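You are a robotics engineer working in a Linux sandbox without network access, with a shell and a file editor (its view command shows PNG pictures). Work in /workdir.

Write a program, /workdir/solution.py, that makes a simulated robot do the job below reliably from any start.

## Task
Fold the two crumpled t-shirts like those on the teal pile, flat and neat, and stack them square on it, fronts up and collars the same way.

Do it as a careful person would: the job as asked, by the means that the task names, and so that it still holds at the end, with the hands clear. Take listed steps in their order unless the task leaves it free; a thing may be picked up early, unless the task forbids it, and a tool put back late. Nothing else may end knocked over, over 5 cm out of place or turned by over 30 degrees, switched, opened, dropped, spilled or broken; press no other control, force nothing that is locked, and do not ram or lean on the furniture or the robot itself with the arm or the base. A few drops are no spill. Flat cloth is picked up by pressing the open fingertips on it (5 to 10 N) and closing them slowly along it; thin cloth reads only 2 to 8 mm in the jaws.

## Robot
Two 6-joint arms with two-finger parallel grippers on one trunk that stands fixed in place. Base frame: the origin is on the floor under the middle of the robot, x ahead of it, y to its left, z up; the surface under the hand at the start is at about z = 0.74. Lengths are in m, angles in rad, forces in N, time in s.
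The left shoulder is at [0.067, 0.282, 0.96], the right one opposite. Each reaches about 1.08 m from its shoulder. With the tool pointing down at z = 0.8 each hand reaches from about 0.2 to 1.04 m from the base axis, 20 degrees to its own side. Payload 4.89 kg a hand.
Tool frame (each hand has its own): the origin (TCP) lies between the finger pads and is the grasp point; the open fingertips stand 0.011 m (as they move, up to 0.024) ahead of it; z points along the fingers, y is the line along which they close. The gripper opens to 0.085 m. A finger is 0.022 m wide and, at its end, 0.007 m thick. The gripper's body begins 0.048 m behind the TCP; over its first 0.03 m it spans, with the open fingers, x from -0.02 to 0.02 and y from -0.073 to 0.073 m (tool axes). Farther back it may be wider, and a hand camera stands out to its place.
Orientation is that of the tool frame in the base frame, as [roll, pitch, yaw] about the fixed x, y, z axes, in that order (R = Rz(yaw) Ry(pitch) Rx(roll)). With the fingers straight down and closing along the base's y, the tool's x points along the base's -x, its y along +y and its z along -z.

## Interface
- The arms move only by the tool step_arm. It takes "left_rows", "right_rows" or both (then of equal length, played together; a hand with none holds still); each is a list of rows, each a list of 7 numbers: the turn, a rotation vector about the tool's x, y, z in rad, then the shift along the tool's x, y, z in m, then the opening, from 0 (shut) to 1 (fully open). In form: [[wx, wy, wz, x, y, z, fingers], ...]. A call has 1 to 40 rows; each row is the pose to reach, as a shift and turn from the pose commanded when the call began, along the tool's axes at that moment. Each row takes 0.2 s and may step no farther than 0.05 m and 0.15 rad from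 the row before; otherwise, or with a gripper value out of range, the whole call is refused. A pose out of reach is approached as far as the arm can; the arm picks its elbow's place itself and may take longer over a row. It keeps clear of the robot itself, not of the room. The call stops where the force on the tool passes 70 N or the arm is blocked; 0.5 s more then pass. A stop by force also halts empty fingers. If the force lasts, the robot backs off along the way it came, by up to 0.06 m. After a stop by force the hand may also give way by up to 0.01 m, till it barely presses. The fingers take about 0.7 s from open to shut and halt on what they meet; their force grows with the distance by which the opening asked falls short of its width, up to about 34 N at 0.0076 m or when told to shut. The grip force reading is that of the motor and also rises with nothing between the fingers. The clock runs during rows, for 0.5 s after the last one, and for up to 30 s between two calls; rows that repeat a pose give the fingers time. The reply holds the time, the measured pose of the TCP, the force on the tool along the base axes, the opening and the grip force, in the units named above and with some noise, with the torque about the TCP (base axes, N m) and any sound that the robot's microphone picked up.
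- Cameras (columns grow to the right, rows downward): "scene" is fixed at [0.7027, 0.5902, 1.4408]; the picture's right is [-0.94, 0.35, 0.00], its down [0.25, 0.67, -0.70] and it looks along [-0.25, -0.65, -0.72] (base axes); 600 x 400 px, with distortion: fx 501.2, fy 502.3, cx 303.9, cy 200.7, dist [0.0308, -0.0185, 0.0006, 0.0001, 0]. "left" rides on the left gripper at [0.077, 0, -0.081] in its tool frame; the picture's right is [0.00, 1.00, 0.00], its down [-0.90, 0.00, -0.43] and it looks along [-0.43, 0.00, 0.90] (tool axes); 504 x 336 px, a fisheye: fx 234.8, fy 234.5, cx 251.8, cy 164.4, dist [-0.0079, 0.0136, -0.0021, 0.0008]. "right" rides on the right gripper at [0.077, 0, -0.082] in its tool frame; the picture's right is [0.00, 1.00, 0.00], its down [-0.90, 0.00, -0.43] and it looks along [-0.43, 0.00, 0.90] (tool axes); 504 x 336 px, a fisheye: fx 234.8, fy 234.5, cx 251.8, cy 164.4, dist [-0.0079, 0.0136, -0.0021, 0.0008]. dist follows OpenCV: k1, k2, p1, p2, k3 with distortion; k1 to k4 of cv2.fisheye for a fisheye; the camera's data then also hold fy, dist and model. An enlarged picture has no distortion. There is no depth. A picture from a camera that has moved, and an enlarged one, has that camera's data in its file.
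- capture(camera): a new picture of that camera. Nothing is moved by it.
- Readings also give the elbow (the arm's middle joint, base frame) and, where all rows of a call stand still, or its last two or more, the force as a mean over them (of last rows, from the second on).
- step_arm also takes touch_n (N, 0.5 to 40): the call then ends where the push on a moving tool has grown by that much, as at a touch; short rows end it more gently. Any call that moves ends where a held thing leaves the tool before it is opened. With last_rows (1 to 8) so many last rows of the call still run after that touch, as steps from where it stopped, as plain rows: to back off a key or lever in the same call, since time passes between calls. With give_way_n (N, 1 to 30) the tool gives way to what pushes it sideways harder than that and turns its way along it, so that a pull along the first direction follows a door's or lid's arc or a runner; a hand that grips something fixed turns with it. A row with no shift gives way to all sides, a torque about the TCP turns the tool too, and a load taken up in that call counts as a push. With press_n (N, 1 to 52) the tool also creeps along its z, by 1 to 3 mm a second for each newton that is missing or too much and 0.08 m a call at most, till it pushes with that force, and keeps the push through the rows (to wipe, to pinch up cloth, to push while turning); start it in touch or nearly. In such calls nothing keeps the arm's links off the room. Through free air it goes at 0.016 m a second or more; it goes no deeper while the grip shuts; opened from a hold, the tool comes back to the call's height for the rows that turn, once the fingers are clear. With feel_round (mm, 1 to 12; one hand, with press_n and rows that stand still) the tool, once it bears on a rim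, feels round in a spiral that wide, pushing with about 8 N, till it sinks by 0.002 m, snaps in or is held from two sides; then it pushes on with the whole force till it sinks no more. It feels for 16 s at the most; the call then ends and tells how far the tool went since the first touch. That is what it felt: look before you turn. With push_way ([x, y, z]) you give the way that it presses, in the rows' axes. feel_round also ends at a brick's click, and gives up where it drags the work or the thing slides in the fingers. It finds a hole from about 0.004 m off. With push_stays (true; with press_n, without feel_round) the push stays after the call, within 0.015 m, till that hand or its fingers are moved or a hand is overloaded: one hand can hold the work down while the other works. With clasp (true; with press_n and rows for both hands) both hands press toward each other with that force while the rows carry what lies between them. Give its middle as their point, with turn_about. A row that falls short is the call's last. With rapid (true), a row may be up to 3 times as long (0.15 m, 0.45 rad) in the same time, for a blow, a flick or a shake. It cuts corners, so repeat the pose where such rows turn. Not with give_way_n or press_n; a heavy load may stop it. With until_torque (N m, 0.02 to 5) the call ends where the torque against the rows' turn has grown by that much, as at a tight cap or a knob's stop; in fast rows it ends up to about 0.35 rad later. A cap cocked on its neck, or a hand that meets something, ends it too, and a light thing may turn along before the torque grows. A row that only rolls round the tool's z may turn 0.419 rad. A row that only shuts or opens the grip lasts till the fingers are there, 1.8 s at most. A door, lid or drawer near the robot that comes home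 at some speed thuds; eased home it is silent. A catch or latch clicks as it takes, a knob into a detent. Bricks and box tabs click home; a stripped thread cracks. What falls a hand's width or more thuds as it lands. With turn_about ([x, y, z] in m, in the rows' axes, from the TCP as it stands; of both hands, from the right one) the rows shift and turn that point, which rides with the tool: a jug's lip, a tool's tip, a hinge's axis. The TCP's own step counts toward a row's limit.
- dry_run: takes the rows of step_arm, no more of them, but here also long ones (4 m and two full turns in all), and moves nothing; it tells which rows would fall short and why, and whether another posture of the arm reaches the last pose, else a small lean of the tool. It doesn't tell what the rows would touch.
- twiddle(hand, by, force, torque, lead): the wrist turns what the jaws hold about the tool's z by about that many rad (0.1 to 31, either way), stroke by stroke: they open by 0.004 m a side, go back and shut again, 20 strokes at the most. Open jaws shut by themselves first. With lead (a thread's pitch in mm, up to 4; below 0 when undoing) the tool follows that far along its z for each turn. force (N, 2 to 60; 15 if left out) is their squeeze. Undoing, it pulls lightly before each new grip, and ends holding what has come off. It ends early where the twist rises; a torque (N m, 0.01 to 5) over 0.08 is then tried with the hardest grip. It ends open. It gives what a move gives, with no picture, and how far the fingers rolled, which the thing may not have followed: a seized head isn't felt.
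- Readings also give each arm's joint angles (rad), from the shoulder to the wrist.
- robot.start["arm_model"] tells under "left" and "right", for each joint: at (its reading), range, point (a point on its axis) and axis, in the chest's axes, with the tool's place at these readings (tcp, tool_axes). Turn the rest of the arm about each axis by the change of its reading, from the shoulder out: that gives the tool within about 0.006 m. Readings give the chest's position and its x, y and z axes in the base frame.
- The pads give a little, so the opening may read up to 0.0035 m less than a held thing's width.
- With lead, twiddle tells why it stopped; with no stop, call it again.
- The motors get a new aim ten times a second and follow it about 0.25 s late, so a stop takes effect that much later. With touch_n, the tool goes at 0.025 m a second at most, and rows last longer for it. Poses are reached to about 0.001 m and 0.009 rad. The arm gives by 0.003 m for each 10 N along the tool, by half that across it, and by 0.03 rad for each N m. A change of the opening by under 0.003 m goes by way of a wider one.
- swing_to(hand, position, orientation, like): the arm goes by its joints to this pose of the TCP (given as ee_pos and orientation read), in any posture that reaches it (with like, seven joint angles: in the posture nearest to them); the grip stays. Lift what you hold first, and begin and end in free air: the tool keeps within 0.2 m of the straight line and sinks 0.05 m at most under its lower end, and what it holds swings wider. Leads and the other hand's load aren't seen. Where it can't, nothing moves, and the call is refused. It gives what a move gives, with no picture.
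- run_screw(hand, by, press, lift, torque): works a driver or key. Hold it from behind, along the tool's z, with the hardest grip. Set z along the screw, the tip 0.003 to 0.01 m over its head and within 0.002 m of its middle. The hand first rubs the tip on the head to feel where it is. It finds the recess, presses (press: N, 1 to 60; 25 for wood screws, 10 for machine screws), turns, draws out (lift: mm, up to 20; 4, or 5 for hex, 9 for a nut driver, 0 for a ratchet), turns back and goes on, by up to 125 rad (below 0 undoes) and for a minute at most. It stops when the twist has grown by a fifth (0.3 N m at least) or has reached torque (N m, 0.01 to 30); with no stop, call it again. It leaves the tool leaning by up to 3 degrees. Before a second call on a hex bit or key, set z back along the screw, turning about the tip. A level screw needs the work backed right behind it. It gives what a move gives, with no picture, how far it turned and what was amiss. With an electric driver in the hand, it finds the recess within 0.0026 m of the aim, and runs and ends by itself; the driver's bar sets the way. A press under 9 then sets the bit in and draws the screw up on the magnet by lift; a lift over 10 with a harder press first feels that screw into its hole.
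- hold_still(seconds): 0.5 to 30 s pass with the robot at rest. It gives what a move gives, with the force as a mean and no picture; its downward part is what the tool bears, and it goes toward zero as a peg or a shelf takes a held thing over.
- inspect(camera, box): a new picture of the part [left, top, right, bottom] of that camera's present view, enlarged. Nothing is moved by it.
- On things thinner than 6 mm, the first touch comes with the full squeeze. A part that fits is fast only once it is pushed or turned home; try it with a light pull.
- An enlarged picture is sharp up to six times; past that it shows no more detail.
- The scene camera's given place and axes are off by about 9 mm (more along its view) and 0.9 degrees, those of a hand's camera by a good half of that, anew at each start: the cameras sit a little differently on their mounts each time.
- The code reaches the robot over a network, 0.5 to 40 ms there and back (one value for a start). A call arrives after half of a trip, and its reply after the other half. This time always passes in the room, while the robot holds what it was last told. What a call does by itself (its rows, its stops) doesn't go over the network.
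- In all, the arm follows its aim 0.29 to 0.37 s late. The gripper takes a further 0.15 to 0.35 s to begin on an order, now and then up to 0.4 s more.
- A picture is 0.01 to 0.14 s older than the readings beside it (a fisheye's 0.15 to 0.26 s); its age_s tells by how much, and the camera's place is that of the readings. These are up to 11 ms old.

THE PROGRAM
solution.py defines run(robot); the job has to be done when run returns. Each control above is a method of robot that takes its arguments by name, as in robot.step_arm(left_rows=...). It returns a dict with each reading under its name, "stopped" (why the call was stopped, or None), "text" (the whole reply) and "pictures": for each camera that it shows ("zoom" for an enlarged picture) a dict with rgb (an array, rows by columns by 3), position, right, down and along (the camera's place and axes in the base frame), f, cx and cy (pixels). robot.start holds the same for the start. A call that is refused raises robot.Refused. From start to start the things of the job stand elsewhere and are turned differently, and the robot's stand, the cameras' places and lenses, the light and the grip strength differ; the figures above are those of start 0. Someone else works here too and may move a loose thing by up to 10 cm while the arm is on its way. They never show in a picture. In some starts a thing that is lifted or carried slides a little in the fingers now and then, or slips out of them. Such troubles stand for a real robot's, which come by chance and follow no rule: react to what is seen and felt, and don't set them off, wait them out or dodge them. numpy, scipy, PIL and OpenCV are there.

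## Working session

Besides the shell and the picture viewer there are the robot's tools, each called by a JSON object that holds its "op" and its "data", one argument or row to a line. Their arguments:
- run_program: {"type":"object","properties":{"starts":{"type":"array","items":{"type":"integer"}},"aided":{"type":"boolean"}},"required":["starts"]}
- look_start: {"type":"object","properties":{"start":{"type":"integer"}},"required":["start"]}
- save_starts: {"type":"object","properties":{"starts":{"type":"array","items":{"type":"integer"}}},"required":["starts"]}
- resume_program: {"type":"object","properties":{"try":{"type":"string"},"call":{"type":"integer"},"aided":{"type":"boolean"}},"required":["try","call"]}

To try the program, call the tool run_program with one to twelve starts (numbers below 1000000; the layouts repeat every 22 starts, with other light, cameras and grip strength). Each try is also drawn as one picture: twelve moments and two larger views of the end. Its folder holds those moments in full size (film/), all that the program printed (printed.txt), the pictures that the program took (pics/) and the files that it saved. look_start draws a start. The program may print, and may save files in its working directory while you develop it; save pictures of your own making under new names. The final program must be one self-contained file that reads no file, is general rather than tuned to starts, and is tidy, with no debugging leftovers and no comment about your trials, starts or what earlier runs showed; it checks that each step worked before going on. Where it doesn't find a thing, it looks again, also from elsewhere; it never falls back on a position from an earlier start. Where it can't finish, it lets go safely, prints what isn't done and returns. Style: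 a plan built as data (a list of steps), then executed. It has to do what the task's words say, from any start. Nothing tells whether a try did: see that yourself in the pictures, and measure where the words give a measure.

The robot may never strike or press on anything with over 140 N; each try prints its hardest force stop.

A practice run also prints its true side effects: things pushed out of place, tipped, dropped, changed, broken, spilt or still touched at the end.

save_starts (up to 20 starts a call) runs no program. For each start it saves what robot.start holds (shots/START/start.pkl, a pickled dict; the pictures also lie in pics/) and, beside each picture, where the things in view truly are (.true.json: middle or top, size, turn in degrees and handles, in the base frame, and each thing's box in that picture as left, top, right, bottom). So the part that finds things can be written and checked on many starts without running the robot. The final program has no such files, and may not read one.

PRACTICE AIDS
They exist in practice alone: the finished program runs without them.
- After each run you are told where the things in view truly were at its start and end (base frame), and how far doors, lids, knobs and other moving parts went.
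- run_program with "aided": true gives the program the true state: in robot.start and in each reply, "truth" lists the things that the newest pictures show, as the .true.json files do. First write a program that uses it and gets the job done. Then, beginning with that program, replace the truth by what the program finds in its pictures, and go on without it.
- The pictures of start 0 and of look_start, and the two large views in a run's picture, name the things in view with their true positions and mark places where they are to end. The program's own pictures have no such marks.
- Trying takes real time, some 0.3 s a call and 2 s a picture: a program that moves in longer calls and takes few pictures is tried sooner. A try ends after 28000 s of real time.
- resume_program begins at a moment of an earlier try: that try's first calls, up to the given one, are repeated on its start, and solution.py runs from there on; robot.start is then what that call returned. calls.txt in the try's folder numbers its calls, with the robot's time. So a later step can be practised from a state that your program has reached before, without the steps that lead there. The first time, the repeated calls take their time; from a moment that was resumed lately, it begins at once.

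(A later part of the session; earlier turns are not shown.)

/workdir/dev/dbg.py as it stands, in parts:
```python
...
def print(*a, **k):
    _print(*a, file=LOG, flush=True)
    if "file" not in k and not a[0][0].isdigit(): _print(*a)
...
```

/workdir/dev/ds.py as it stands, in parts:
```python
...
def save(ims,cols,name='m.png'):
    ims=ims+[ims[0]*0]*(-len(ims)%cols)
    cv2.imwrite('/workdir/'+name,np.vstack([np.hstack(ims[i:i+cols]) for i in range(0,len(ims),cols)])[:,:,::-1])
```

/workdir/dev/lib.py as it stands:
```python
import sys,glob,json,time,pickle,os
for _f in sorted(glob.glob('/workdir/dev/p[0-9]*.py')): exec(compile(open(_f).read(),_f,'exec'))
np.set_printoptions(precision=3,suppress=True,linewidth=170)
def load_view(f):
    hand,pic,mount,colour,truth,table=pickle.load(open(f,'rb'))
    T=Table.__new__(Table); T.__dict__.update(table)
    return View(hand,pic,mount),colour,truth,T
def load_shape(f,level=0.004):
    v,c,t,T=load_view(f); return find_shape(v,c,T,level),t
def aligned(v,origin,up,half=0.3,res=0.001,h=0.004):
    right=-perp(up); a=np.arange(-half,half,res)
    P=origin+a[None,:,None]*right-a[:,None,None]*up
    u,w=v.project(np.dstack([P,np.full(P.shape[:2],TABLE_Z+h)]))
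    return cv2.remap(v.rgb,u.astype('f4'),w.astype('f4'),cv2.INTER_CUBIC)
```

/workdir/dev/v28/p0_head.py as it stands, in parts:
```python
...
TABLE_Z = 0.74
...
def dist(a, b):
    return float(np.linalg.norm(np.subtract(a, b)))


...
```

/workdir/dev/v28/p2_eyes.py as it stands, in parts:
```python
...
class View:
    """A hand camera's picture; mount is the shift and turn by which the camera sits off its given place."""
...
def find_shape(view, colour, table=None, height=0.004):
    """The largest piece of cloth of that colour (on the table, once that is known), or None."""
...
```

{"op": "run_program", "data": {
  "starts": [20,21,6,7,8,11]
}}

```text
start 20: the program ran to its end; ended at 369 s after 183 calls; force stops 0; side effects: none; picture: runs/028_start20/film.png
truly, at the start (base frame, m): orange t-shirt middle [0.689, 0.261, 0.774], its own corners (two of the hem, then the upper outer ends) [[0.61, 0.229, 0.742], [0.676, 0.261, 0.741], [0.755, 0.174, 0.741], [0.615, 0.31, 0.741]], the middle of its top edge [0.769, 0.261, 0.745], 18% lying open; green t-shirt middle [0.657, -0.085, 0.778], its own corners (two of the hem, then the upper outer ends) [[0.672, -0.129, 0.741], [0.633, -0.093, 0.742], [0.629, -0.004, 0.749], [0.727, -0.108, 0.741]], the middle of its top edge [0.631, -0.067, 0.813], 17% lying open; folded class t-shirt middle [0.48, -0.34, 0.771], turned -89.0 degrees; folded class t-shirt middle [0.49, -0.336, 0.75], turned -91.0 degrees
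truly, at the end (base frame, m): orange t-shirt middle [0.481, -0.339, 0.817], its own corners (two of the hem, then the upper outer ends) [[0.581, -0.272, 0.801], [0.572, -0.375, 0.806], [0.515, -0.294, 0.83], [0.495, -0.322, 0.817]], the middle of its top edge [0.585, -0.352, 0.795], 27% lying open; green t-shirt middle [0.471, -0.336, 0.793], its own corners (two of the hem, then the upper outer ends) [[0.578, -0.266, 0.788], [0.582, -0.405, 0.788], [0.503, -0.372, 0.791], [0.466, -0.293, 0.79]], the middle of its top edge [0.576, -0.332, 0.786], 27% lying open; folded class t-shirt middle [0.48, -0.34, 0.771], turned -89.0 degrees; folded class t-shirt middle [0.49, -0.336, 0.75], turned -91.0 degrees
0 s: find the pile and the shirts
9 s: put the second shirt aside
29 s: lay the first shirt flat
112 s: fold one side of the first shirt
123 s: fold the other side of the first shirt
137 s: fold the first shirt in half
150 s: turn the first shirt to suit the pile
163 s: have the pile within reach
165 s: lay the first shirt on the pile
185 s: check the first shirt on the pile
the green shirt lies 7 mm and -0 degrees off the pile, and juts out by 17 mm
187 s: have the pile in its place
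187 s: lay the second shirt flat
293 s: fold one side of the second shirt
304 s: fold the other side of the second shirt
316 s: fold the second shirt in half
331 s: turn the second shirt to suit the pile
344 s: have the pile within reach
346 s: lay the second shirt on the pile
365 s: check the second shirt on the pile
the orange shirt lies 8 mm and -3 degrees off the pile, and juts out by 10 mm
367 s: have the pile in its place
done

start 21: the program ran to its end; ended at 374 s after 183 calls; force stops 0; side effects: none; picture: runs/028_start21/film.png
truly, at the start (base frame, m): orange t-shirt middle [0.564, 0.265, 0.774], its own corners (two of the hem, then the upper outer ends) [[0.48, 0.254, 0.742], [0.551, 0.269, 0.741], [0.606, 0.164, 0.741], [0.505, 0.331, 0.741]], the middle of its top edge [0.642, 0.245, 0.745], 19% lying open; green t-shirt middle [0.645, -0.114, 0.778], its own corners (two of the hem, then the upper outer ends) [[0.653, -0.16, 0.741], [0.62, -0.118, 0.742], [0.631, -0.029, 0.749], [0.71, -0.149, 0.741]], the middle of its top edge [0.623, -0.092, 0.813], 17% lying open; folded class t-shirt middle [0.43, -0.39, 0.771], turned -89.0 degrees; folded class t-shirt middle [0.44, -0.386, 0.75], turned -91.0 degrees
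truly, at the end (base frame, m): orange t-shirt middle [0.419, -0.392, 0.818], its own corners (two of the hem, then the upper outer ends) [[0.504, -0.326, 0.802], [0.503, -0.443, 0.809], [0.441, -0.343, 0.824], [0.451, -0.41, 0.816]], the middle of its top edge [0.537, -0.42, 0.804], 28% lying open; green t-shirt middle [0.414, -0.385, 0.794], its own corners (two of the hem, then the upper outer ends) [[0.502, -0.358, 0.792], [0.504, -0.476, 0.786], [0.447, -0.438, 0.792], [0.425, -0.35, 0.791]], the middle of its top edge [0.53, -0.37, 0.783], 28% lying open; folded class t-shirt middle [0.43, -0.39, 0.771], turned -89.0 degrees; folded class t-shirt middle [0.44, -0.386, 0.75], turned -91.0 degrees
0 s: find the pile and the shirts
9 s: put the second shirt aside
29 s: lay the first shirt flat
114 s: fold one side of the first shirt
126 s: fold the other side of the first shirt
140 s: fold the first shirt in half
153 s: turn the first shirt to suit the pile
166 s: have the pile within reach
169 s: lay the first shirt on the pile
188 s: check the first shirt on the pile
the green shirt lies 2 mm and 3 degrees off the pile, and juts out by 15 mm
191 s: have the pile in its place
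191 s: lay the second shirt flat
297 s: fold one side of the second shirt
309 s: fold the other side of the second shirt
322 s: fold the second shirt in half
335 s: turn the second shirt to suit the pile
349 s: have the pile within reach
351 s: lay the second shirt on the pile
370 s: check the second shirt on the pile
the orange shirt lies 5 mm and -2 degrees off the pile, and juts out by 12 mm
373 s: have the pile in its place
done

start 6: the program ran to its end; ended at 471 s after 221 calls; force stops 0; side effects: none; picture: runs/028_start6/film.png
truly, at the start (base frame, m): orange t-shirt middle [0.626, 0.096, 0.774], its own corners (two of the hem, then the upper outer ends) [[0.545, 0.121, 0.742], [0.616, 0.104, 0.741], [0.621, -0.014, 0.741], [0.6, 0.18, 0.741]], the middle of its top edge [0.688, 0.044, 0.745], 18% lying open; green t-shirt middle [0.713, -0.179, 0.778], its own corners (two of the hem, then the upper outer ends) [[0.722, -0.225, 0.741], [0.688, -0.184, 0.742], [0.694, -0.095, 0.749], [0.779, -0.211, 0.741]], the middle of its top edge [0.689, -0.158, 0.813], 17% lying open; folded class t-shirt middle [0.48, -0.44, 0.771], turned -89.0 degrees; folded class t-shirt middle [0.49, -0.436, 0.75], turned -91.0 degrees
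truly, at the end (base frame, m): orange t-shirt middle [0.474, -0.44, 0.816], its own corners (two of the hem, then the upper outer ends) [[0.586, -0.361, 0.813], [0.584, -0.496, 0.806], [0.498, -0.387, 0.817], [0.497, -0.483, 0.81]], the middle of its top edge [0.582, -0.44, 0.805], 27% lying open; green t-shirt middle [0.48, -0.439, 0.792], its own corners (two of the hem, then the upper outer ends) [[0.587, -0.348, 0.779], [0.602, -0.491, 0.789], [0.515, -0.489, 0.791], [0.5, -0.395, 0.791]], the middle of its top edge [0.583, -0.443, 0.791], 28% lying open; folded class t-shirt middle [0.48, -0.44, 0.771], turned -89.0 degrees; folded class t-shirt middle [0.49, -0.436, 0.75], turned -91.0 degrees
0 s: find the pile and the shirts
9 s: put the second shirt aside
31 s: lay the first shirt flat
226 s: fold one side of the first shirt
237 s: fold the other side of the first shirt
251 s: fold the first shirt in half
264 s: turn the first shirt to suit the pile
266 s: have the pile within reach
268 s: lay the first shirt on the pile
289 s: check the first shirt on the pile
the green shirt lies 12 mm and 1 degrees off the pile, and juts out by 19 mm
291 s: have the pile in its place
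291 s: lay the second shirt flat
403 s: fold one side of the second shirt
415 s: fold the other side of the second shirt
428 s: fold the second shirt in half
443 s: turn the second shirt to suit the pile
445 s: have the pile within reach
447 s: lay the second shirt on the pile
467 s: check the second shirt on the pile
the orange shirt lies 5 mm and -1 degrees off the pile, and juts out by 11 mm
470 s: have the pile in its place
done

start 7: the program ran to its end; ended at 772 s after 353 calls; force stops 0; side effects: none; picture: runs/028_start7/film.png
truly, at the start (base frame, m): orange t-shirt middle [0.758, 0.262, 0.774], its own corners (two of the hem, then the upper outer ends) [[0.685, 0.22, 0.742], [0.746, 0.261, 0.741], [0.836, 0.185, 0.741], [0.678, 0.3, 0.741]], the middle of its top edge [0.838, 0.273, 0.745], 18% lying open; green t-shirt middle [0.688, -0.116, 0.778], its own corners (two of the hem, then the upper outer ends) [[0.694, -0.162, 0.741], [0.663, -0.119, 0.742], [0.676, -0.031, 0.749], [0.752, -0.153, 0.741]], the middle of its top edge [0.666, -0.094, 0.813], 17% lying open; folded class t-shirt middle [0.53, -0.39, 0.771], turned -89.0 degrees; folded class t-shirt middle [0.54, -0.386, 0.75], turned -91.0 degrees
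truly, at the end (base frame, m): orange t-shirt middle [0.525, -0.395, 0.817], its own corners (two of the hem, then the upper outer ends) [[0.617, -0.344, 0.804], [0.609, -0.466, 0.815], [0.57, -0.447, 0.82], [0.538, -0.336, 0.815]], the middle of its top edge [0.636, -0.397, 0.796], 26% lying open; green t-shirt middle [0.531, -0.388, 0.793], its own corners (two of the hem, then the upper outer ends) [[0.622, -0.274, 0.764], [0.63, -0.444, 0.794], [0.548, -0.452, 0.791], [0.564, -0.324, 0.797]], the middle of its top edge [0.639, -0.405, 0.789], 29% lying open; folded class t-shirt middle [0.53, -0.39, 0.771], turned -89.0 degrees; folded class t-shirt middle [0.54, -0.386, 0.75], turned -91.0 degrees
0 s: find the pile and the shirts
9 s: put the second shirt aside
32 s: lay the first shirt flat
setback: the cloth has slipped from a hand
346 s: lay the first shirt flat
setback: the cloth has slipped from a hand
380 s: lay the first shirt flat
506 s: fold one side of the first shirt
518 s: fold the other side of the first shirt
531 s: fold the first shirt in half
544 s: turn the first shirt to suit the pile
546 s: have the pile within reach
548 s: lay the first shirt on the pile
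568 s: check the first shirt on the pile
the green shirt lies 12 mm and -3 degrees off the pile, and juts out by 16 mm
570 s: have the pile in its place
570 s: lay the second shirt flat
695 s: fold one side of the second shirt
706 s: fold the other side of the second shirt
719 s: fold the second shirt in half
732 s: turn the second shirt to suit the pile
746 s: have the pile within reach
748 s: lay the second shirt on the pile
768 s: check the second shirt on the pile
the orange shirt lies 6 mm and -3 degrees off the pile, and juts out by 13 mm
770 s: have the pile in its place
done

start 8: the program ran to its end; ended at 594 s after 278 calls; force stops 0; side effects: none; picture: runs/028_start8/film.png
truly, at the start (base frame, m): orange t-shirt middle [0.565, 0.108, 0.774], its own corners (two of the hem, then the upper outer ends) [[0.483, 0.088, 0.742], [0.553, 0.11, 0.741], [0.618, 0.012, 0.741], [0.499, 0.167, 0.741]], the middle of its top edge [0.645, 0.096, 0.745], 18% lying open; green t-shirt middle [0.577, -0.146, 0.778], its own corners (two of the hem, then the upper outer ends) [[0.564, -0.191, 0.741], [0.552, -0.139, 0.742], [0.599, -0.063, 0.749], [0.621, -0.205, 0.741]], the middle of its top edge [0.565, -0.117, 0.813], 17% lying open; folded class t-shirt middle [0.38, -0.44, 0.771], turned -89.0 degrees; folded class t-shirt middle [0.39, -0.436, 0.75], turned -91.0 degrees
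truly, at the end (base frame, m): orange t-shirt middle [0.377, -0.444, 0.817], its own corners (two of the hem, then the upper outer ends) [[0.463, -0.379, 0.802], [0.461, -0.472, 0.804], [0.425, -0.423, 0.825], [0.415, -0.473, 0.812]], the middle of its top edge [0.487, -0.461, 0.787], 28% lying open; green t-shirt middle [0.374, -0.441, 0.792], its own corners (two of the hem, then the upper outer ends) [[0.471, -0.352, 0.79], [0.48, -0.508, 0.786], [0.396, -0.476, 0.789], [0.401, -0.351, 0.799]], the middle of its top edge [0.486, -0.454, 0.785], 29% lying open; folded class t-shirt middle [0.38, -0.44, 0.771], turned -89.0 degrees; folded class t-shirt middle [0.39, -0.436, 0.75], turned -91.0 degrees
0 s: find the pile and the shirts
10 s: put the second shirt aside
34 s: lay the first shirt flat
123 s: fold one side of the first shirt
135 s: fold the other side of the first shirt
147 s: fold the first shirt in half
161 s: turn the first shirt to suit the pile
174 s: have the pile within reach
176 s: lay the first shirt on the pile
197 s: check the first shirt on the pile
the green shirt lies 10 mm and -4 degrees off the pile, and juts out by 18 mm
201 s: have the pile in its place
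201 s: lay the second shirt flat
290 s: fold one side of the second shirt
303 s: fold the other side of the second shirt
317 s: fold the second shirt in half
331 s: turn the second shirt to suit the pile
333 s: have the pile within reach
335 s: lay the second shirt on the pile
357 s: check the second shirt on the pile
the orange shirt lies 36 mm and -4 degrees off the pile, and juts out by 12 mm
setback: it does not lie neat and square on the pile
359 s: lay the second shirt flat
512 s: fold one side of the second shirt
522 s: fold the other side of the second shirt
537 s: fold the second shirt in half
552 s: turn the second shirt to suit the pile
566 s: have the pile within reach
568 s: lay the second shirt on the pile
588 s: check the second shirt on the pile
the orange shirt lies 10 mm and -2 degrees off the pile, and juts out by 12 mm
592 s: have the pile in its place
done

start 11: the program ran to its end; ended at 341 s after 165 calls; force stops 0; side effects: none; picture: runs/028_start11/film.png
truly, at the start (base frame, m): orange t-shirt middle [0.608, 0.181, 0.774], its own corners (two of the hem, then the upper outer ends) [[0.526, 0.16, 0.742], [0.595, 0.183, 0.741], [0.662, 0.086, 0.741], [0.541, 0.24, 0.741]], the middle of its top edge [0.688, 0.17, 0.745], 18% lying open; green t-shirt middle [0.671, -0.186, 0.779], its own corners (two of the hem, then the upper outer ends) [[0.655, -0.23, 0.741], [0.647, -0.178, 0.742], [0.698, -0.104, 0.749], [0.711, -0.247, 0.741]], the middle of its top edge [0.661, -0.156, 0.813], 17% lying open; folded class t-shirt middle [0.48, -0.44, 0.771], turned -89.0 degrees; folded class t-shirt middle [0.49, -0.436, 0.75], turned -91.0 degrees
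truly, at the end (base frame, m): orange t-shirt middle [0.486, -0.436, 0.817], its own corners (two of the hem, then the upper outer ends) [[0.579, -0.373, 0.8], [0.595, -0.486, 0.792], [0.509, -0.501, 0.816], [0.493, -0.372, 0.819]], the middle of its top edge [0.589, -0.437, 0.792], 26% lying open; green t-shirt middle [0.47, -0.446, 0.793], its own corners (two of the hem, then the upper outer ends) [[0.558, -0.4, 0.783], [0.563, -0.534, 0.784], [0.508, -0.407, 0.801], [0.482, -0.488, 0.791]], the middle of its top edge [0.588, -0.434, 0.783], 28% lying open; folded class t-shirt middle [0.48, -0.44, 0.771], turned -89.0 degrees; folded class t-shirt middle [0.49, -0.436, 0.75], turned -91.0 degrees
0 s: find the pile and the shirts
9 s: put the second shirt aside
29 s: lay the first shirt flat
96 s: fold one side of the first shirt
108 s: fold the other side of the first shirt
121 s: fold the first shirt in half
135 s: turn the first shirt to suit the pile
149 s: have the pile within reach
151 s: lay the first shirt on the pile
171 s: check the first shirt on the pile
the green shirt lies 9 mm and -1 degrees off the pile, and juts out by 20 mm
175 s: have the pile in its place
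175 s: lay the second shirt flat
260 s: fold one side of the second shirt
273 s: fold the other side of the second shirt
286 s: fold the second shirt in half
300 s: turn the second shirt to suit the pile
314 s: have the pile within reach
315 s: lay the second shirt on the pile
336 s: check the second shirt on the pile
the orange shirt lies 11 mm and 1 degrees off the pile, and juts out by 9 mm
339 s: have the pile in its place
done
```

```bash
cd /workdir; ls runs/028_start20 runs/028_start20/film; ls runs/028_start20/pics | tail -8
```

```text
runs/028_start20:
calls.txt
film
film.png
pics
printed.txt
solution.py

runs/028_start20/film:
00_0s.png
01_27s.png
02_55s.png
03_75s.png
04_92s.png
05_115s.png
06_148s.png
07_183s.png
08_218s.png
09_261s.png
10_329s.png
11_369s.png
198_left.json
198_left.png
204_right.json
204_right.png
207_left.json
207_left.png
217_right.json
217_right.png
```

View /workdir/runs/028_start20/film.png

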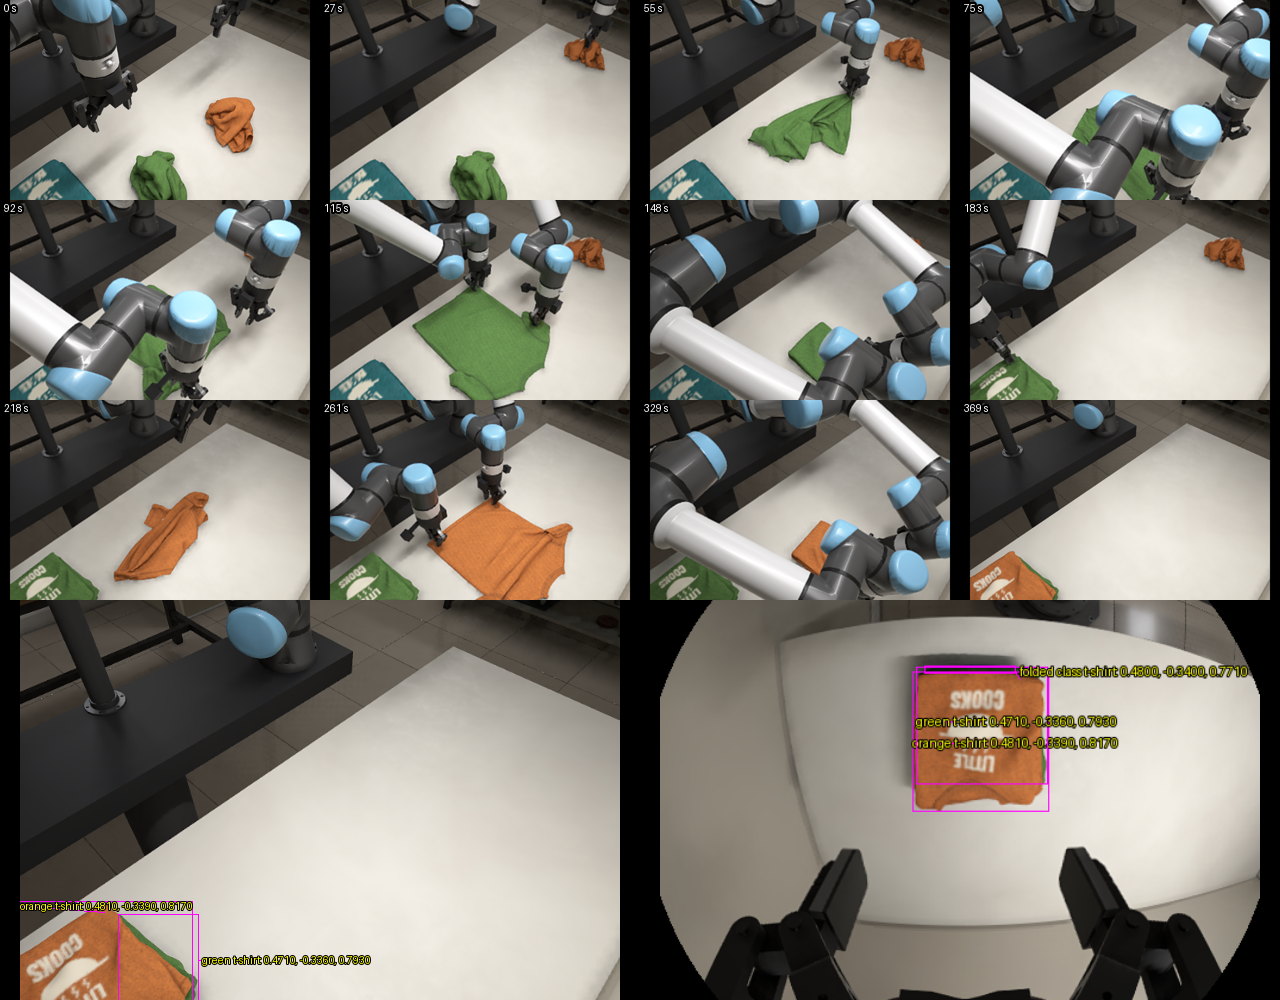

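```bash
cd /workdir; cat runs/028_start20/pics/217_right.json; ls runs/028_start20/pics | grep png | tr '\n' ' '; cat > dev/fin.py <<'EOF'
# fin.py RUN [all scale]: pile views (or all looks) of tidy runs
exec(open('/workdir/dev/lib.py').read())
from PIL import Image, ImageDraw
def load(f):
    j=json.load(open(f[:-4]+'.json')); j['rgb']=np.array(Image.open(f).convert('RGB')); j.setdefault('f',j.get('fx'))
    return View(f.split('_')[-1][:-4],j)
rows=[]; ALL=len(sys.argv)>2
for d in sorted(glob.glob(f'/workdir/runs/{sys.argv[1]}*')):
    fs=[f for f in sorted(glob.glob(d+'/pics/*.png')) if 'scene' not in f and not f.split('/')[-1].startswith('000')][10:]; row=[]
    for f in fs:
        v=load(f); c=v.origin[:2]
        if ALL:
            sc=float(sys.argv[2]); im=aligned(v,c+(0.0,0),X,0.33,0.002/sc,0.004)
        else:
            h=v.origin[2]-TABLE_Z
            if h>0.5 or c[1]>-0.15: continue
            im=aligned(v,c,X,0.17,0.001,0.07)
        im=Image.fromarray(im); D=ImageDraw.Draw(im); t=d.split('start')[-1]+' '+f.split('/')[-1][:5]
        D.rectangle([0,0,6*len(t)+4,11],fill=0); D.text((2,0),t,fill=(255,255,0)); row.append(im)
    per=2000//row[0].size[0]
    rows+=[row[i:i+per] for i in range(0,len(row),per)]
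w,h=rows[0][0].size; W=Image.new('RGB',(w*max(map(len,rows)),h*len(rows)))
for j,r in enumerate(rows):
    for i,im in enumerate(r): W.paste(im,(i*w,j*h))
W.save('/workdir/m.png'); print(W.size)
EOF
python3 dev/fin.py 028
```

```text
{"position": [0.4775, -0.3344, 1.1594], "right": [0.0014, 1.0, 0.0012], "down": [0.9771, -0.0017, 0.2129], "along": [0.2129, 0.0008, -0.9771], "f": 234.8, "cx": 251.8, "cy": 164.4, "fy": 234.5, "dist": [-0.0079, 0.0136, -0.0021, 0.0008], "model": "fisheye", "age_s": 0.222}000_left.png 000_right.png 000_scene.png 002_left.png 003_right.png 005_left.png 006_right.png 009_left.png 010_right.png 012_left.png 013_right.png 015_left.png 016_right.png 019_left.png 025_right.png 033_left.png 041_left.png 052_left.png 063_left.png 073_left.png 082_left.png 091_left.png 099_left.png 106_right.png 108_left.png 119_right.png 121_left.png 128_left.png 136_left.png 145_left.png 154_left.png 156_left.png 166_left.png 175_left.png 182_left.png 190_left.png 198_left.png 204_right.png 207_left.png 217_right.png (1700, 2380)
```

View /workdir/m.png

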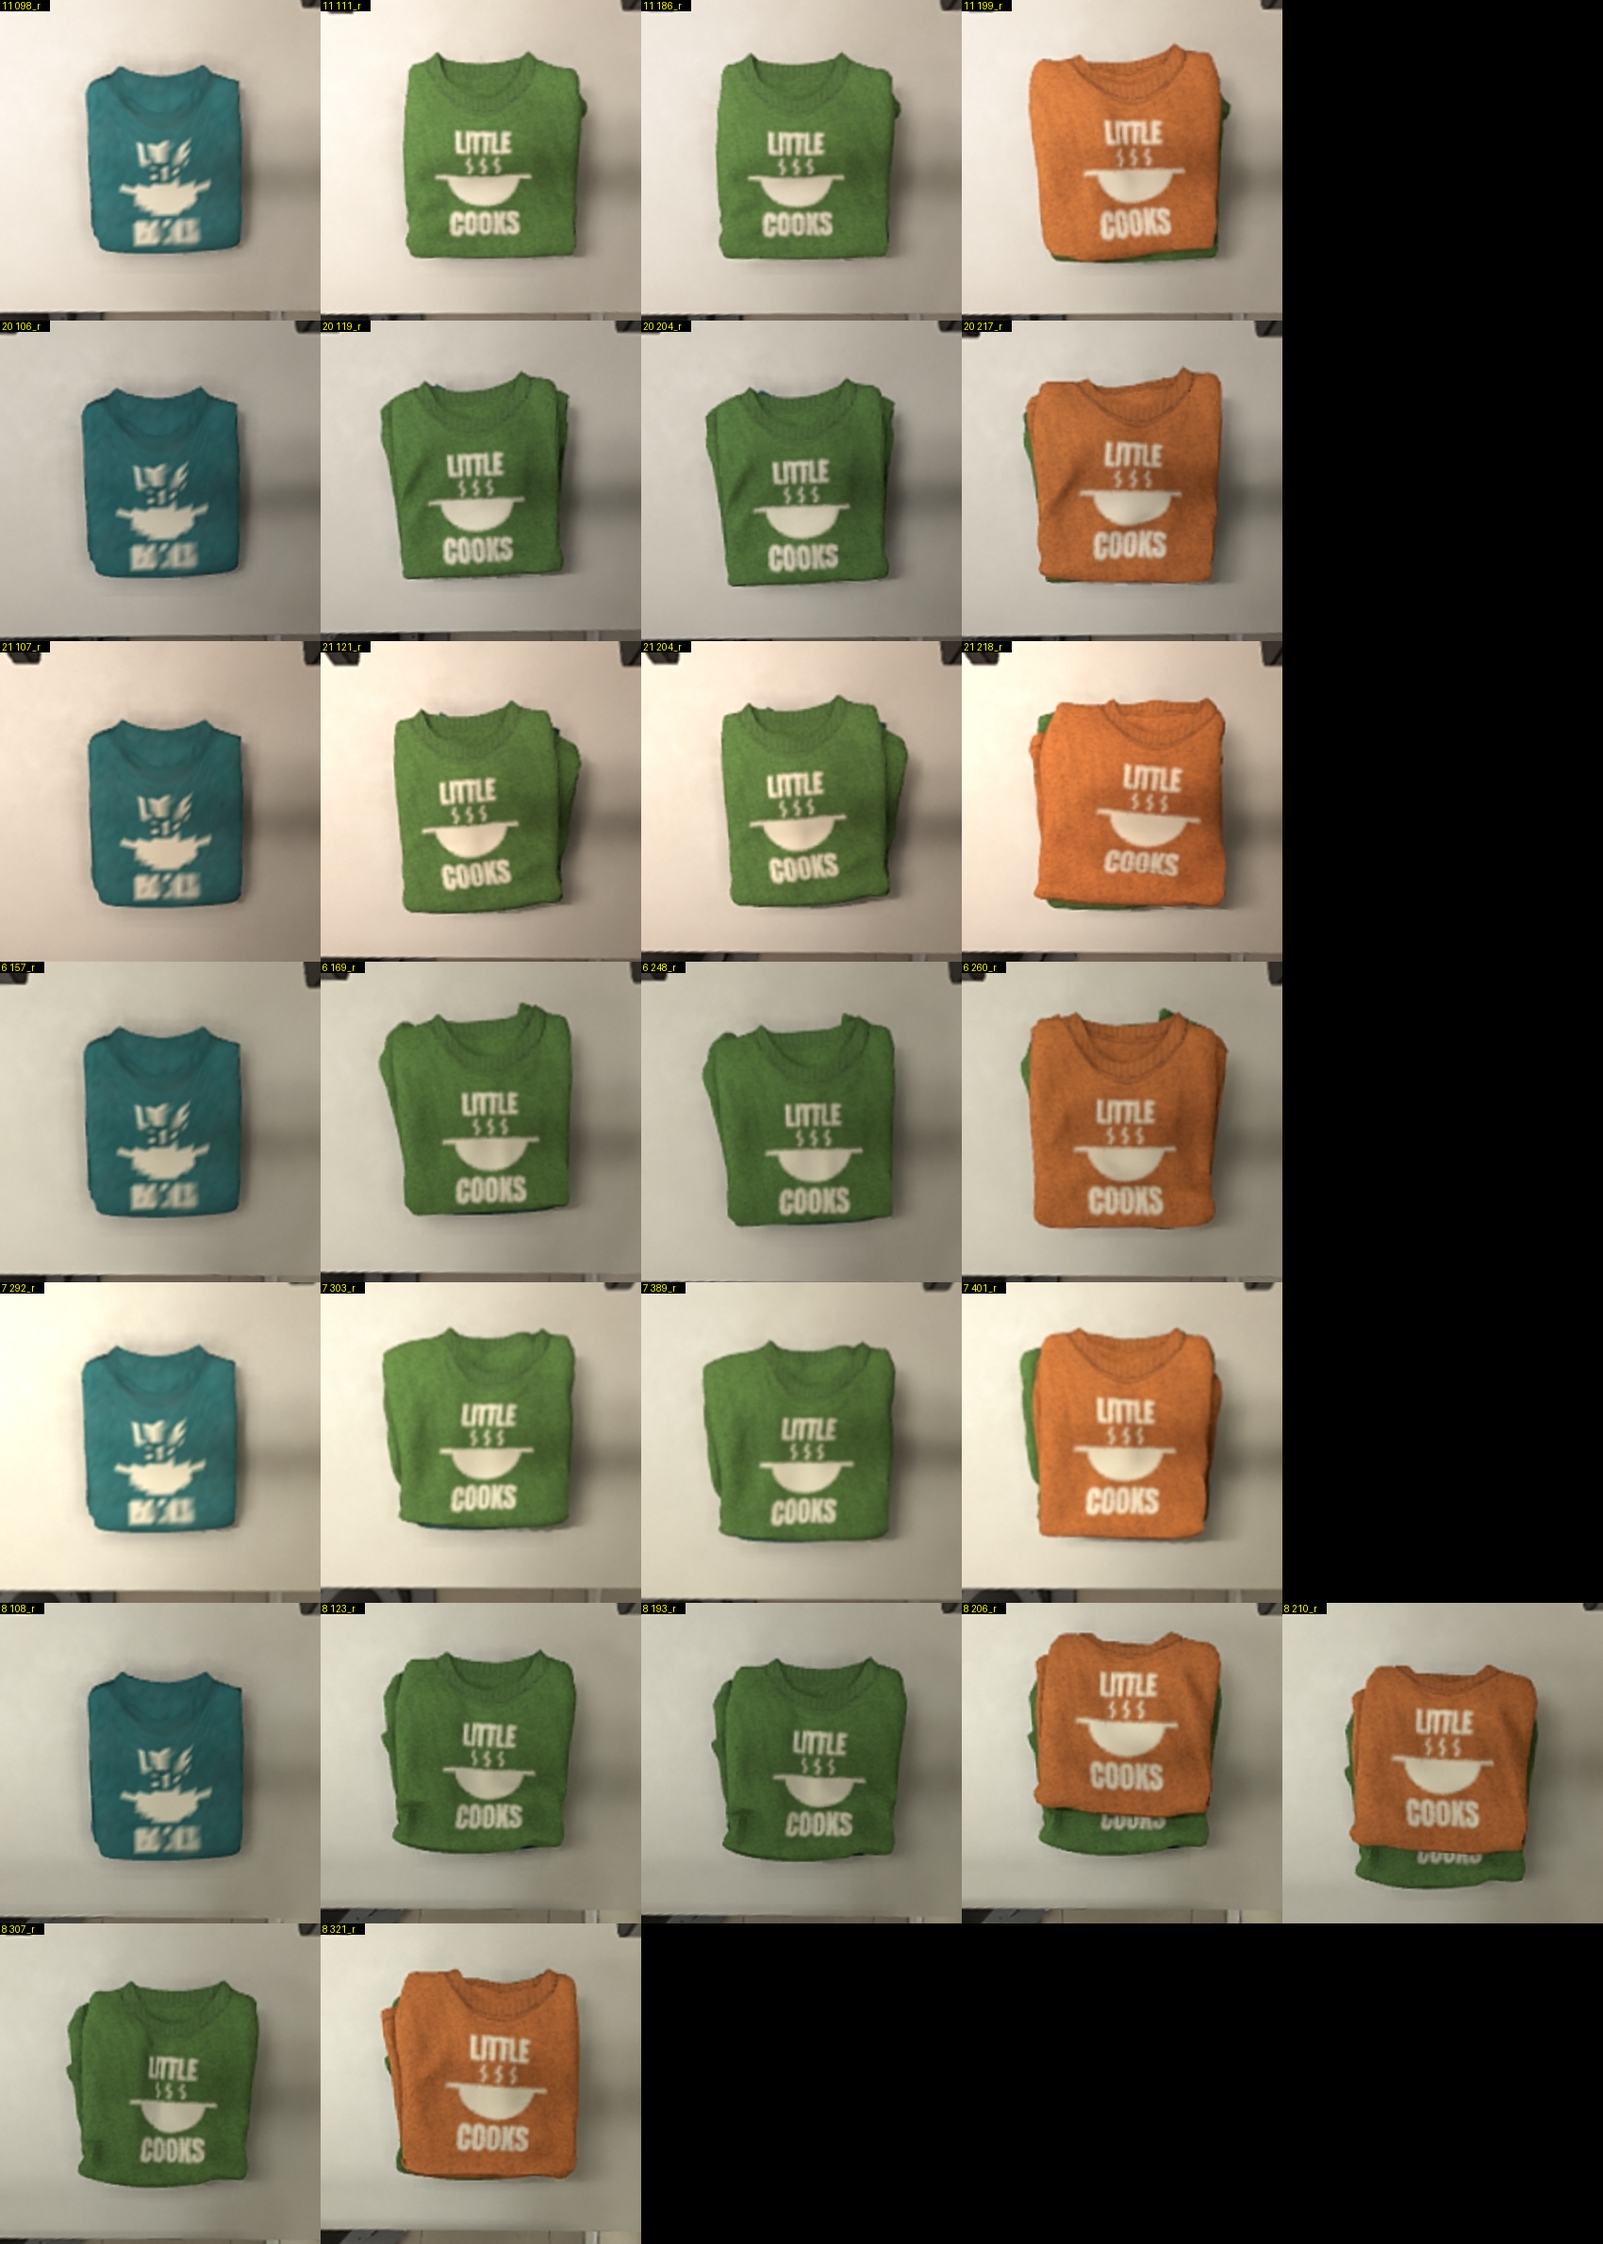

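```bash
cd /workdir; python3 dev/fin.py 028_start7 all 0.6 2>&1 | tail -1; python3 dev/fin.py 028_start7 0.6
```

```text
ValueError: could not convert string to float: 'all'
(1980, 1188)
```

View /workdir/m.png

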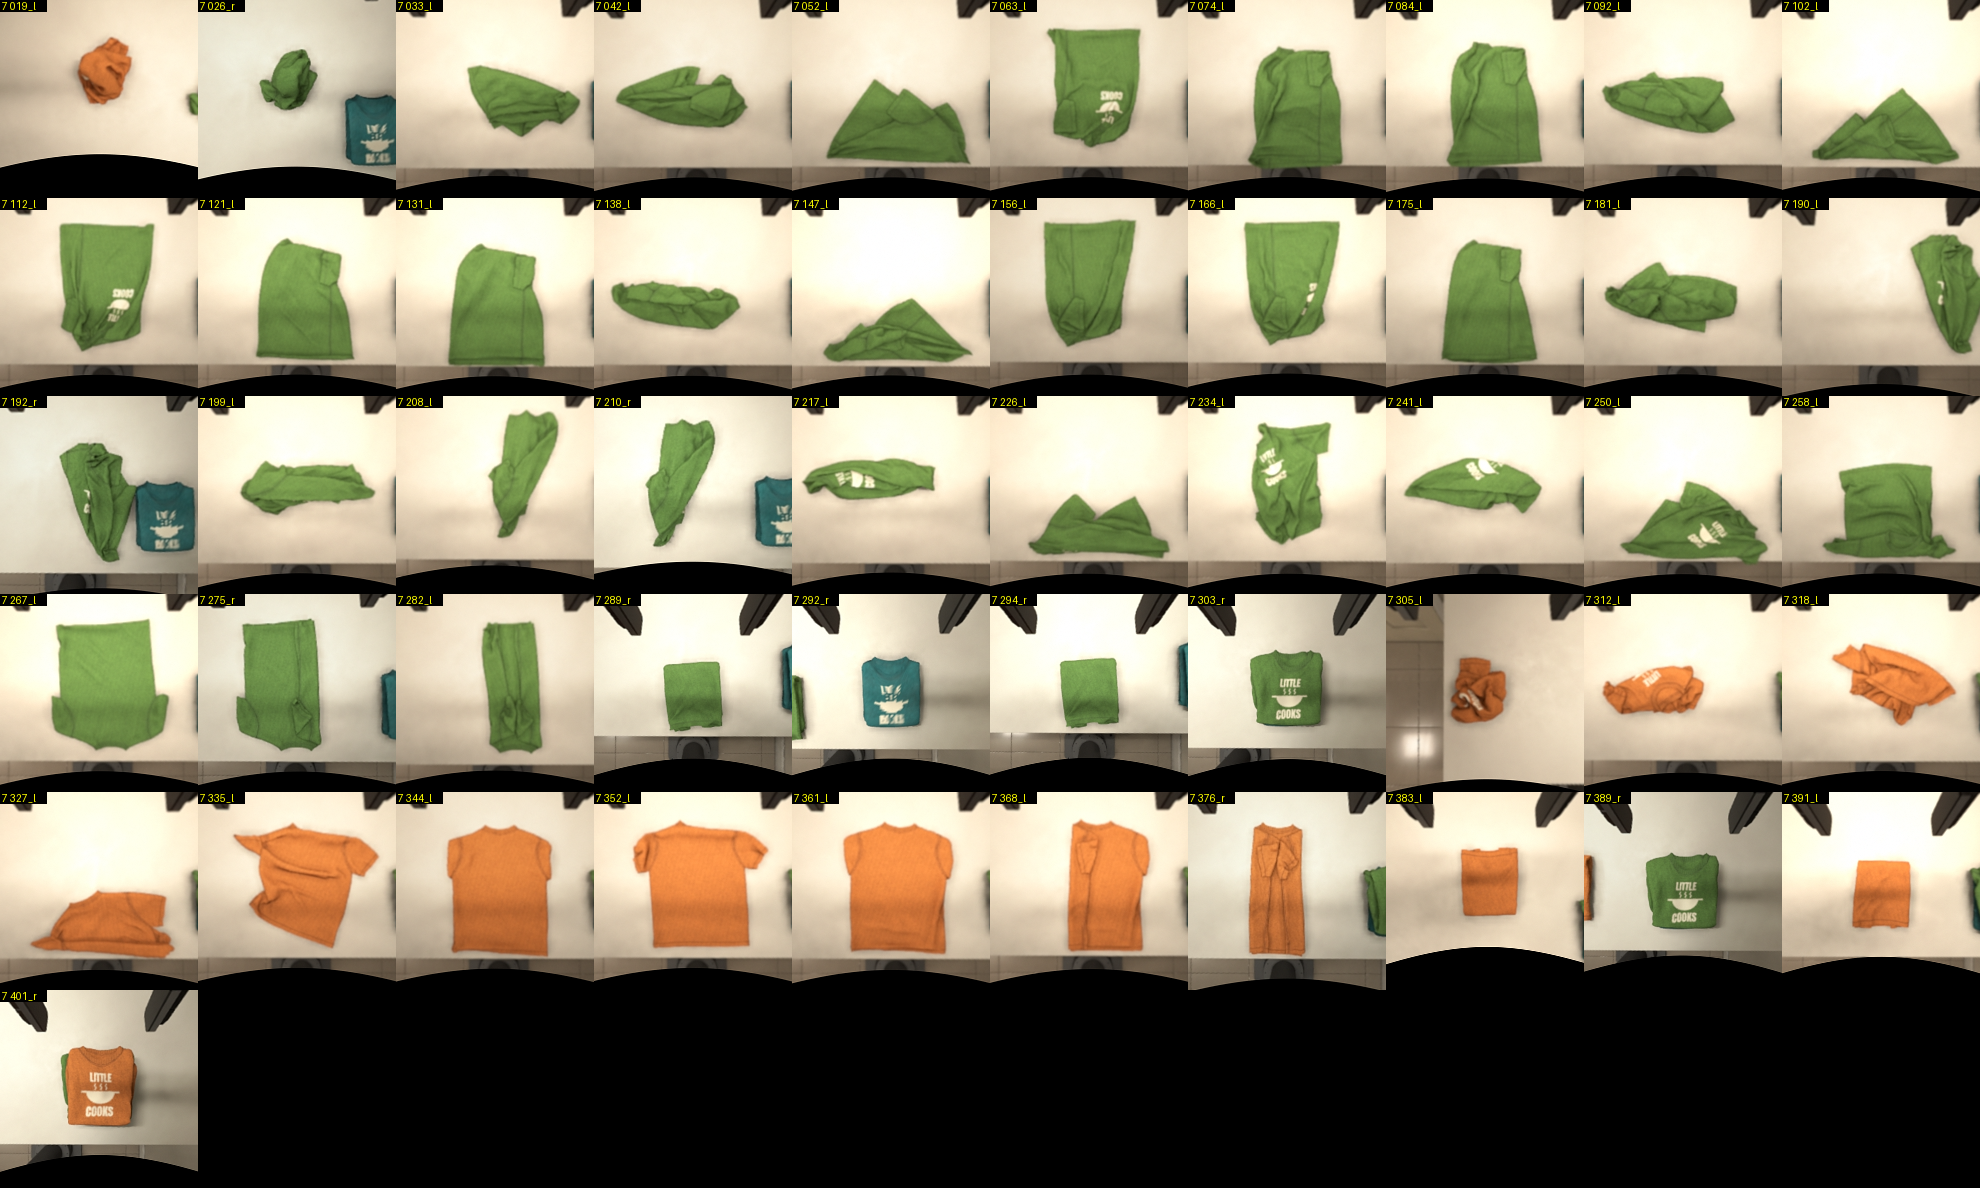

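```bash
cd /workdir; python3 dev/fin.py '028_start[68]' 0.55
```

```text
(1820, 1638)
```

View /workdir/m.png

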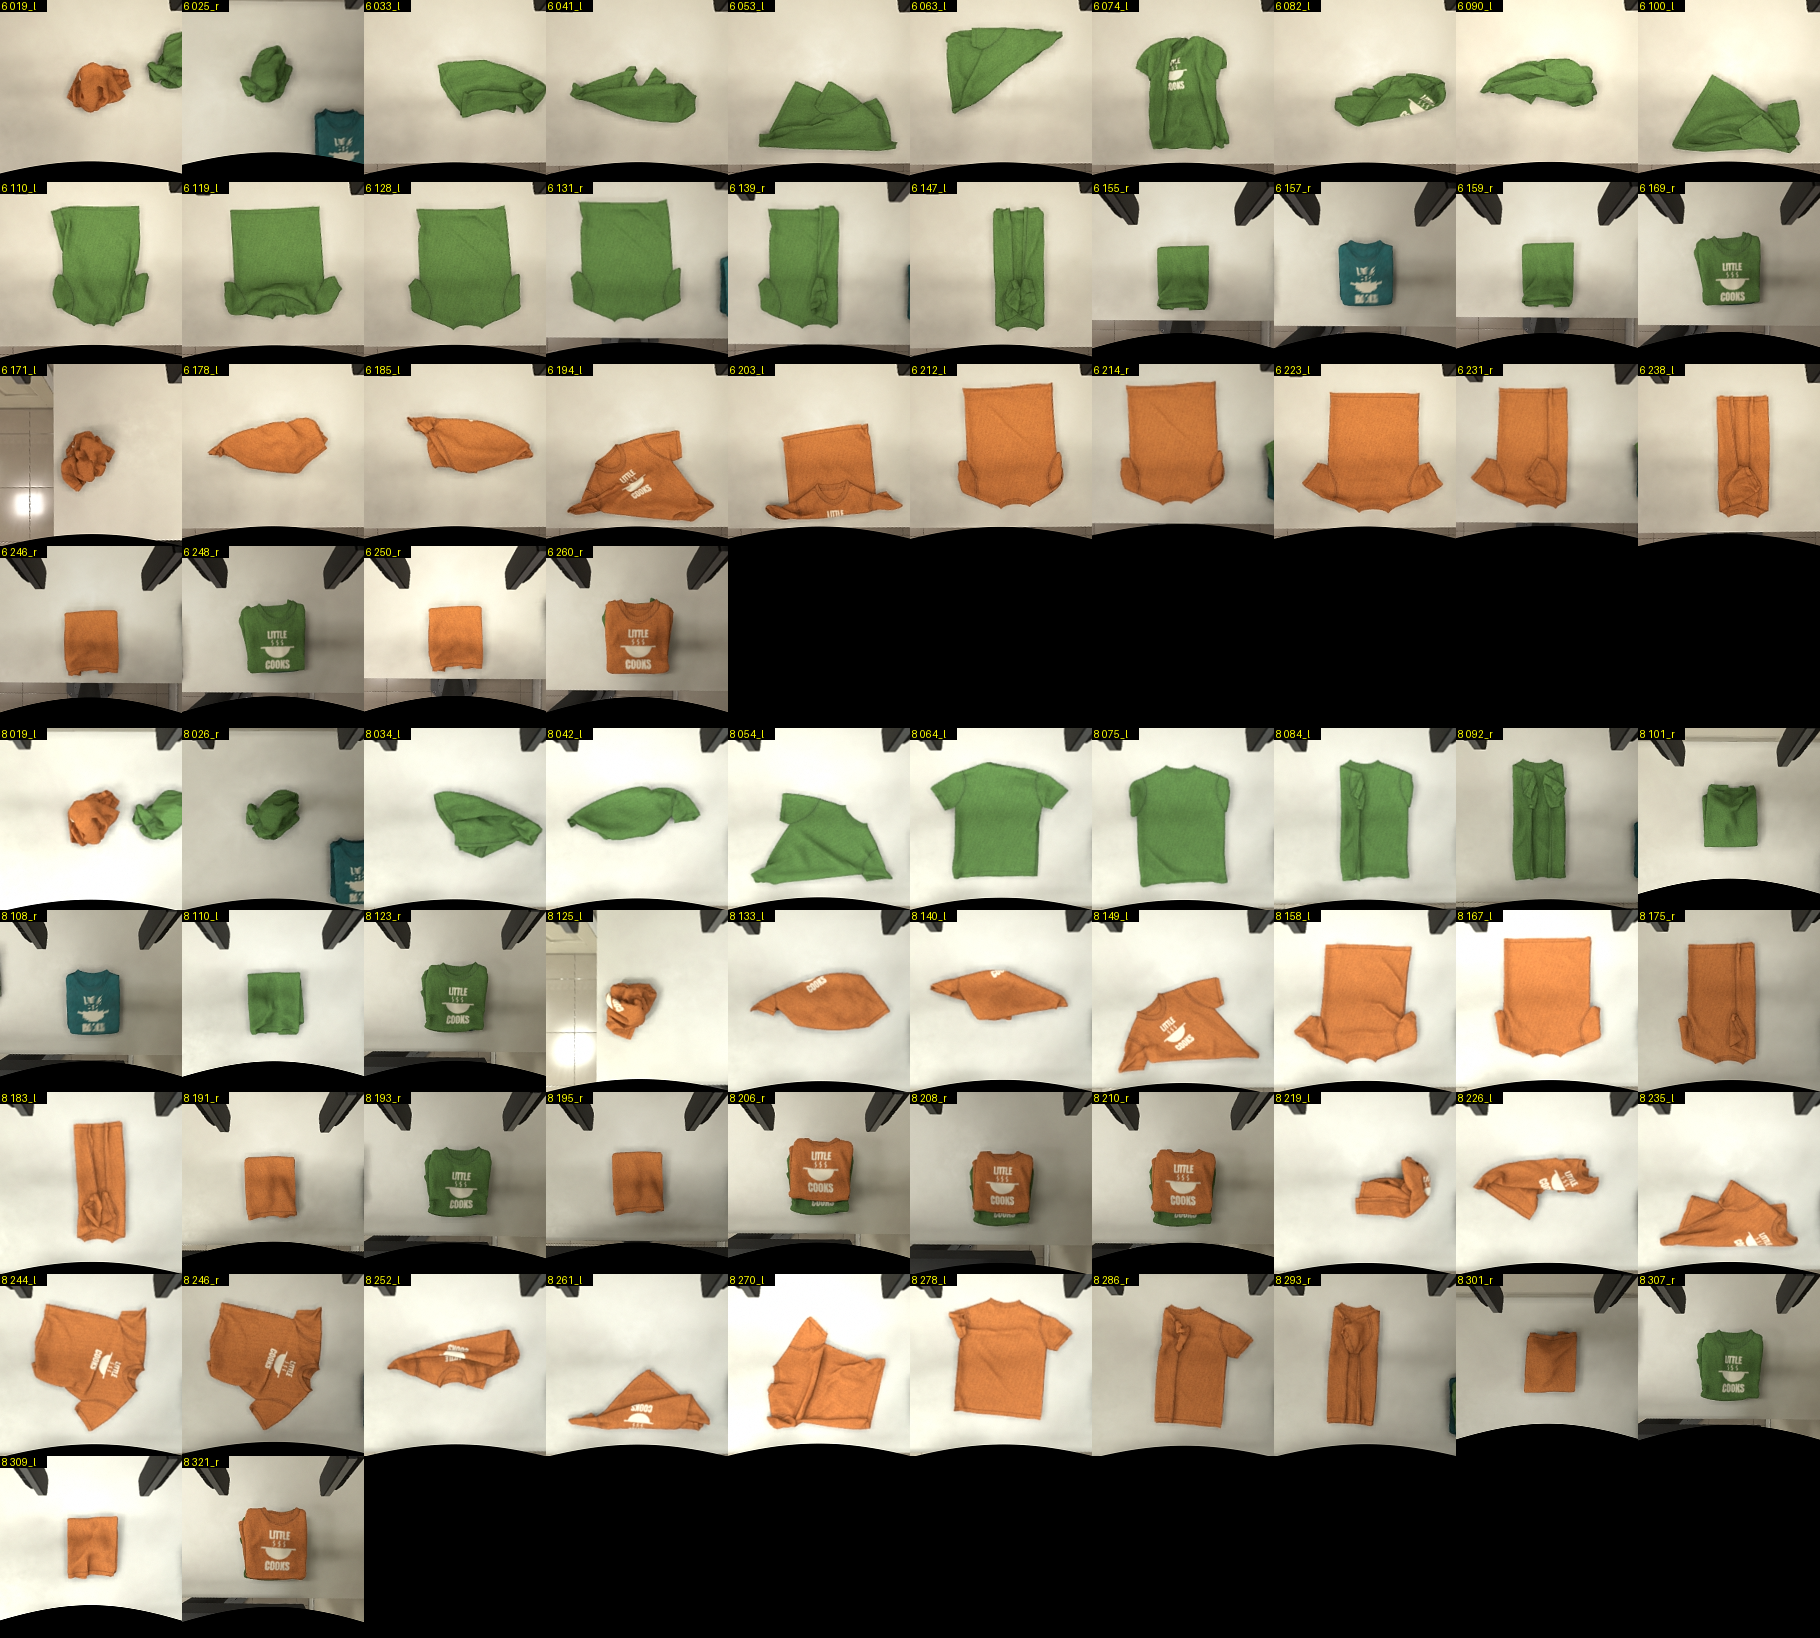

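```bash
cd /workdir; cat > /tmp/w.py <<'EOF'
import re,glob,numpy as np
B,P,S=[],[],[]
for f in sorted(glob.glob('runs/025*/log.txt')):
    prev=None
    for l in open(f):
        m=re.search(r'\] (body|package|stack) .*sides (\[\[.*?\]\])',l)
        if m:
            s=np.array(eval(m.group(2))); w=s[0]-s[1]
            if m.group(1)=='body' and w.max()<0.22: B.append(w)
            if m.group(1)=='package': P.append(w)
            if m.group(1)=='stack' and w.min()>0.15: S.append(w)
for n,a in (('body',B),('package',P),('stack',S)): a=np.array(a); print(n,len(a),a.mean(0).round(3),a.std(0).round(3),a.max(0),a.min(0))
EOF
python3 /tmp/w.py; cat > /tmp/w2.py <<'EOF'
exec(open('/workdir/dev/lib.py').read())
from PIL import Image
def load(f):
    j=json.load(open(f[:-4]+'.json')); j['rgb']=np.array(Image.open(f).convert('RGB'))
    return View(f.split('_')[-1][:-4],j)
for d in sorted(glob.glob(f'/workdir/runs/{sys.argv[1]}*')):
    fs=[f for f in sorted(glob.glob(d+'/pics/*right.png'))][6:]; o=''
    for f in fs:
        v=load(f)
        if v.origin[2]-TABLE_Z>0.5 or v.origin[1]>-0.15: continue
        for col,h in (('orange',0.084),('green',0.06),('teal',0.036)):
            s=find_shape(v,col,None,h)
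            if s and s.area>0.03 and dist(s.centre,v.origin[:2])<0.1:
                (cx,cy),(a,b),ang=cv2.minAreaRect(s.outline.astype('f4')); o+=f' | {col[0]} {min(a,b):.3f}x{max(a,b):.3f} A{s.area:.4f}'; break
    print(d[14:],o)
EOF
python3 /tmp/w2.py 028
```

```text
body 12 [0.174 0.175 0.177 0.179 0.178] [0.006 0.007 0.005 0.005 0.002] [0.186 0.193 0.191 0.19  0.182] [0.165 0.167 0.169 0.173 0.173]
package 24 [0.181 0.182 0.183] [0.005 0.005 0.006] [0.192 0.192 0.197] [0.172 0.175 0.175]
stack 10 [0.195 0.19  0.181] [0.006 0.005 0.008] [0.209 0.197 0.199] [0.189 0.179 0.171]
028_start11  | t 0.177x0.215 A0.0356 | g 0.196x0.222 A0.0394 | g 0.198x0.220 A0.0394 | o 0.194x0.210 A0.0370
028_start20  | t 0.179x0.217 A0.0366 | g 0.203x0.217 A0.0380 | g 0.203x0.217 A0.0382 | o 0.196x0.216 A0.0377
028_start21  | t 0.176x0.212 A0.0355 | g 0.201x0.224 A0.0389 | g 0.200x0.225 A0.0387 | o 0.196x0.210 A0.0381
028_start6  | t 0.180x0.218 A0.0367 | g 0.207x0.223 A0.0398 | g 0.207x0.223 A0.0398 | o 0.198x0.216 A0.0391
028_start7  | t 0.177x0.212 A0.0350 | g 0.206x0.213 A0.0399 | g 0.206x0.214 A0.0401 | o 0.190x0.210 A0.0363
028_start8  | t 0.178x0.214 A0.0359 | g 0.208x0.218 A0.0397 | g 0.210x0.218 A0.0399 | o 0.186x0.186 A0.0313 | o 0.186x0.190 A0.0321 | g 0.206x0.222 A0.0401 | o 0.200x0.210 A0.0377
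```

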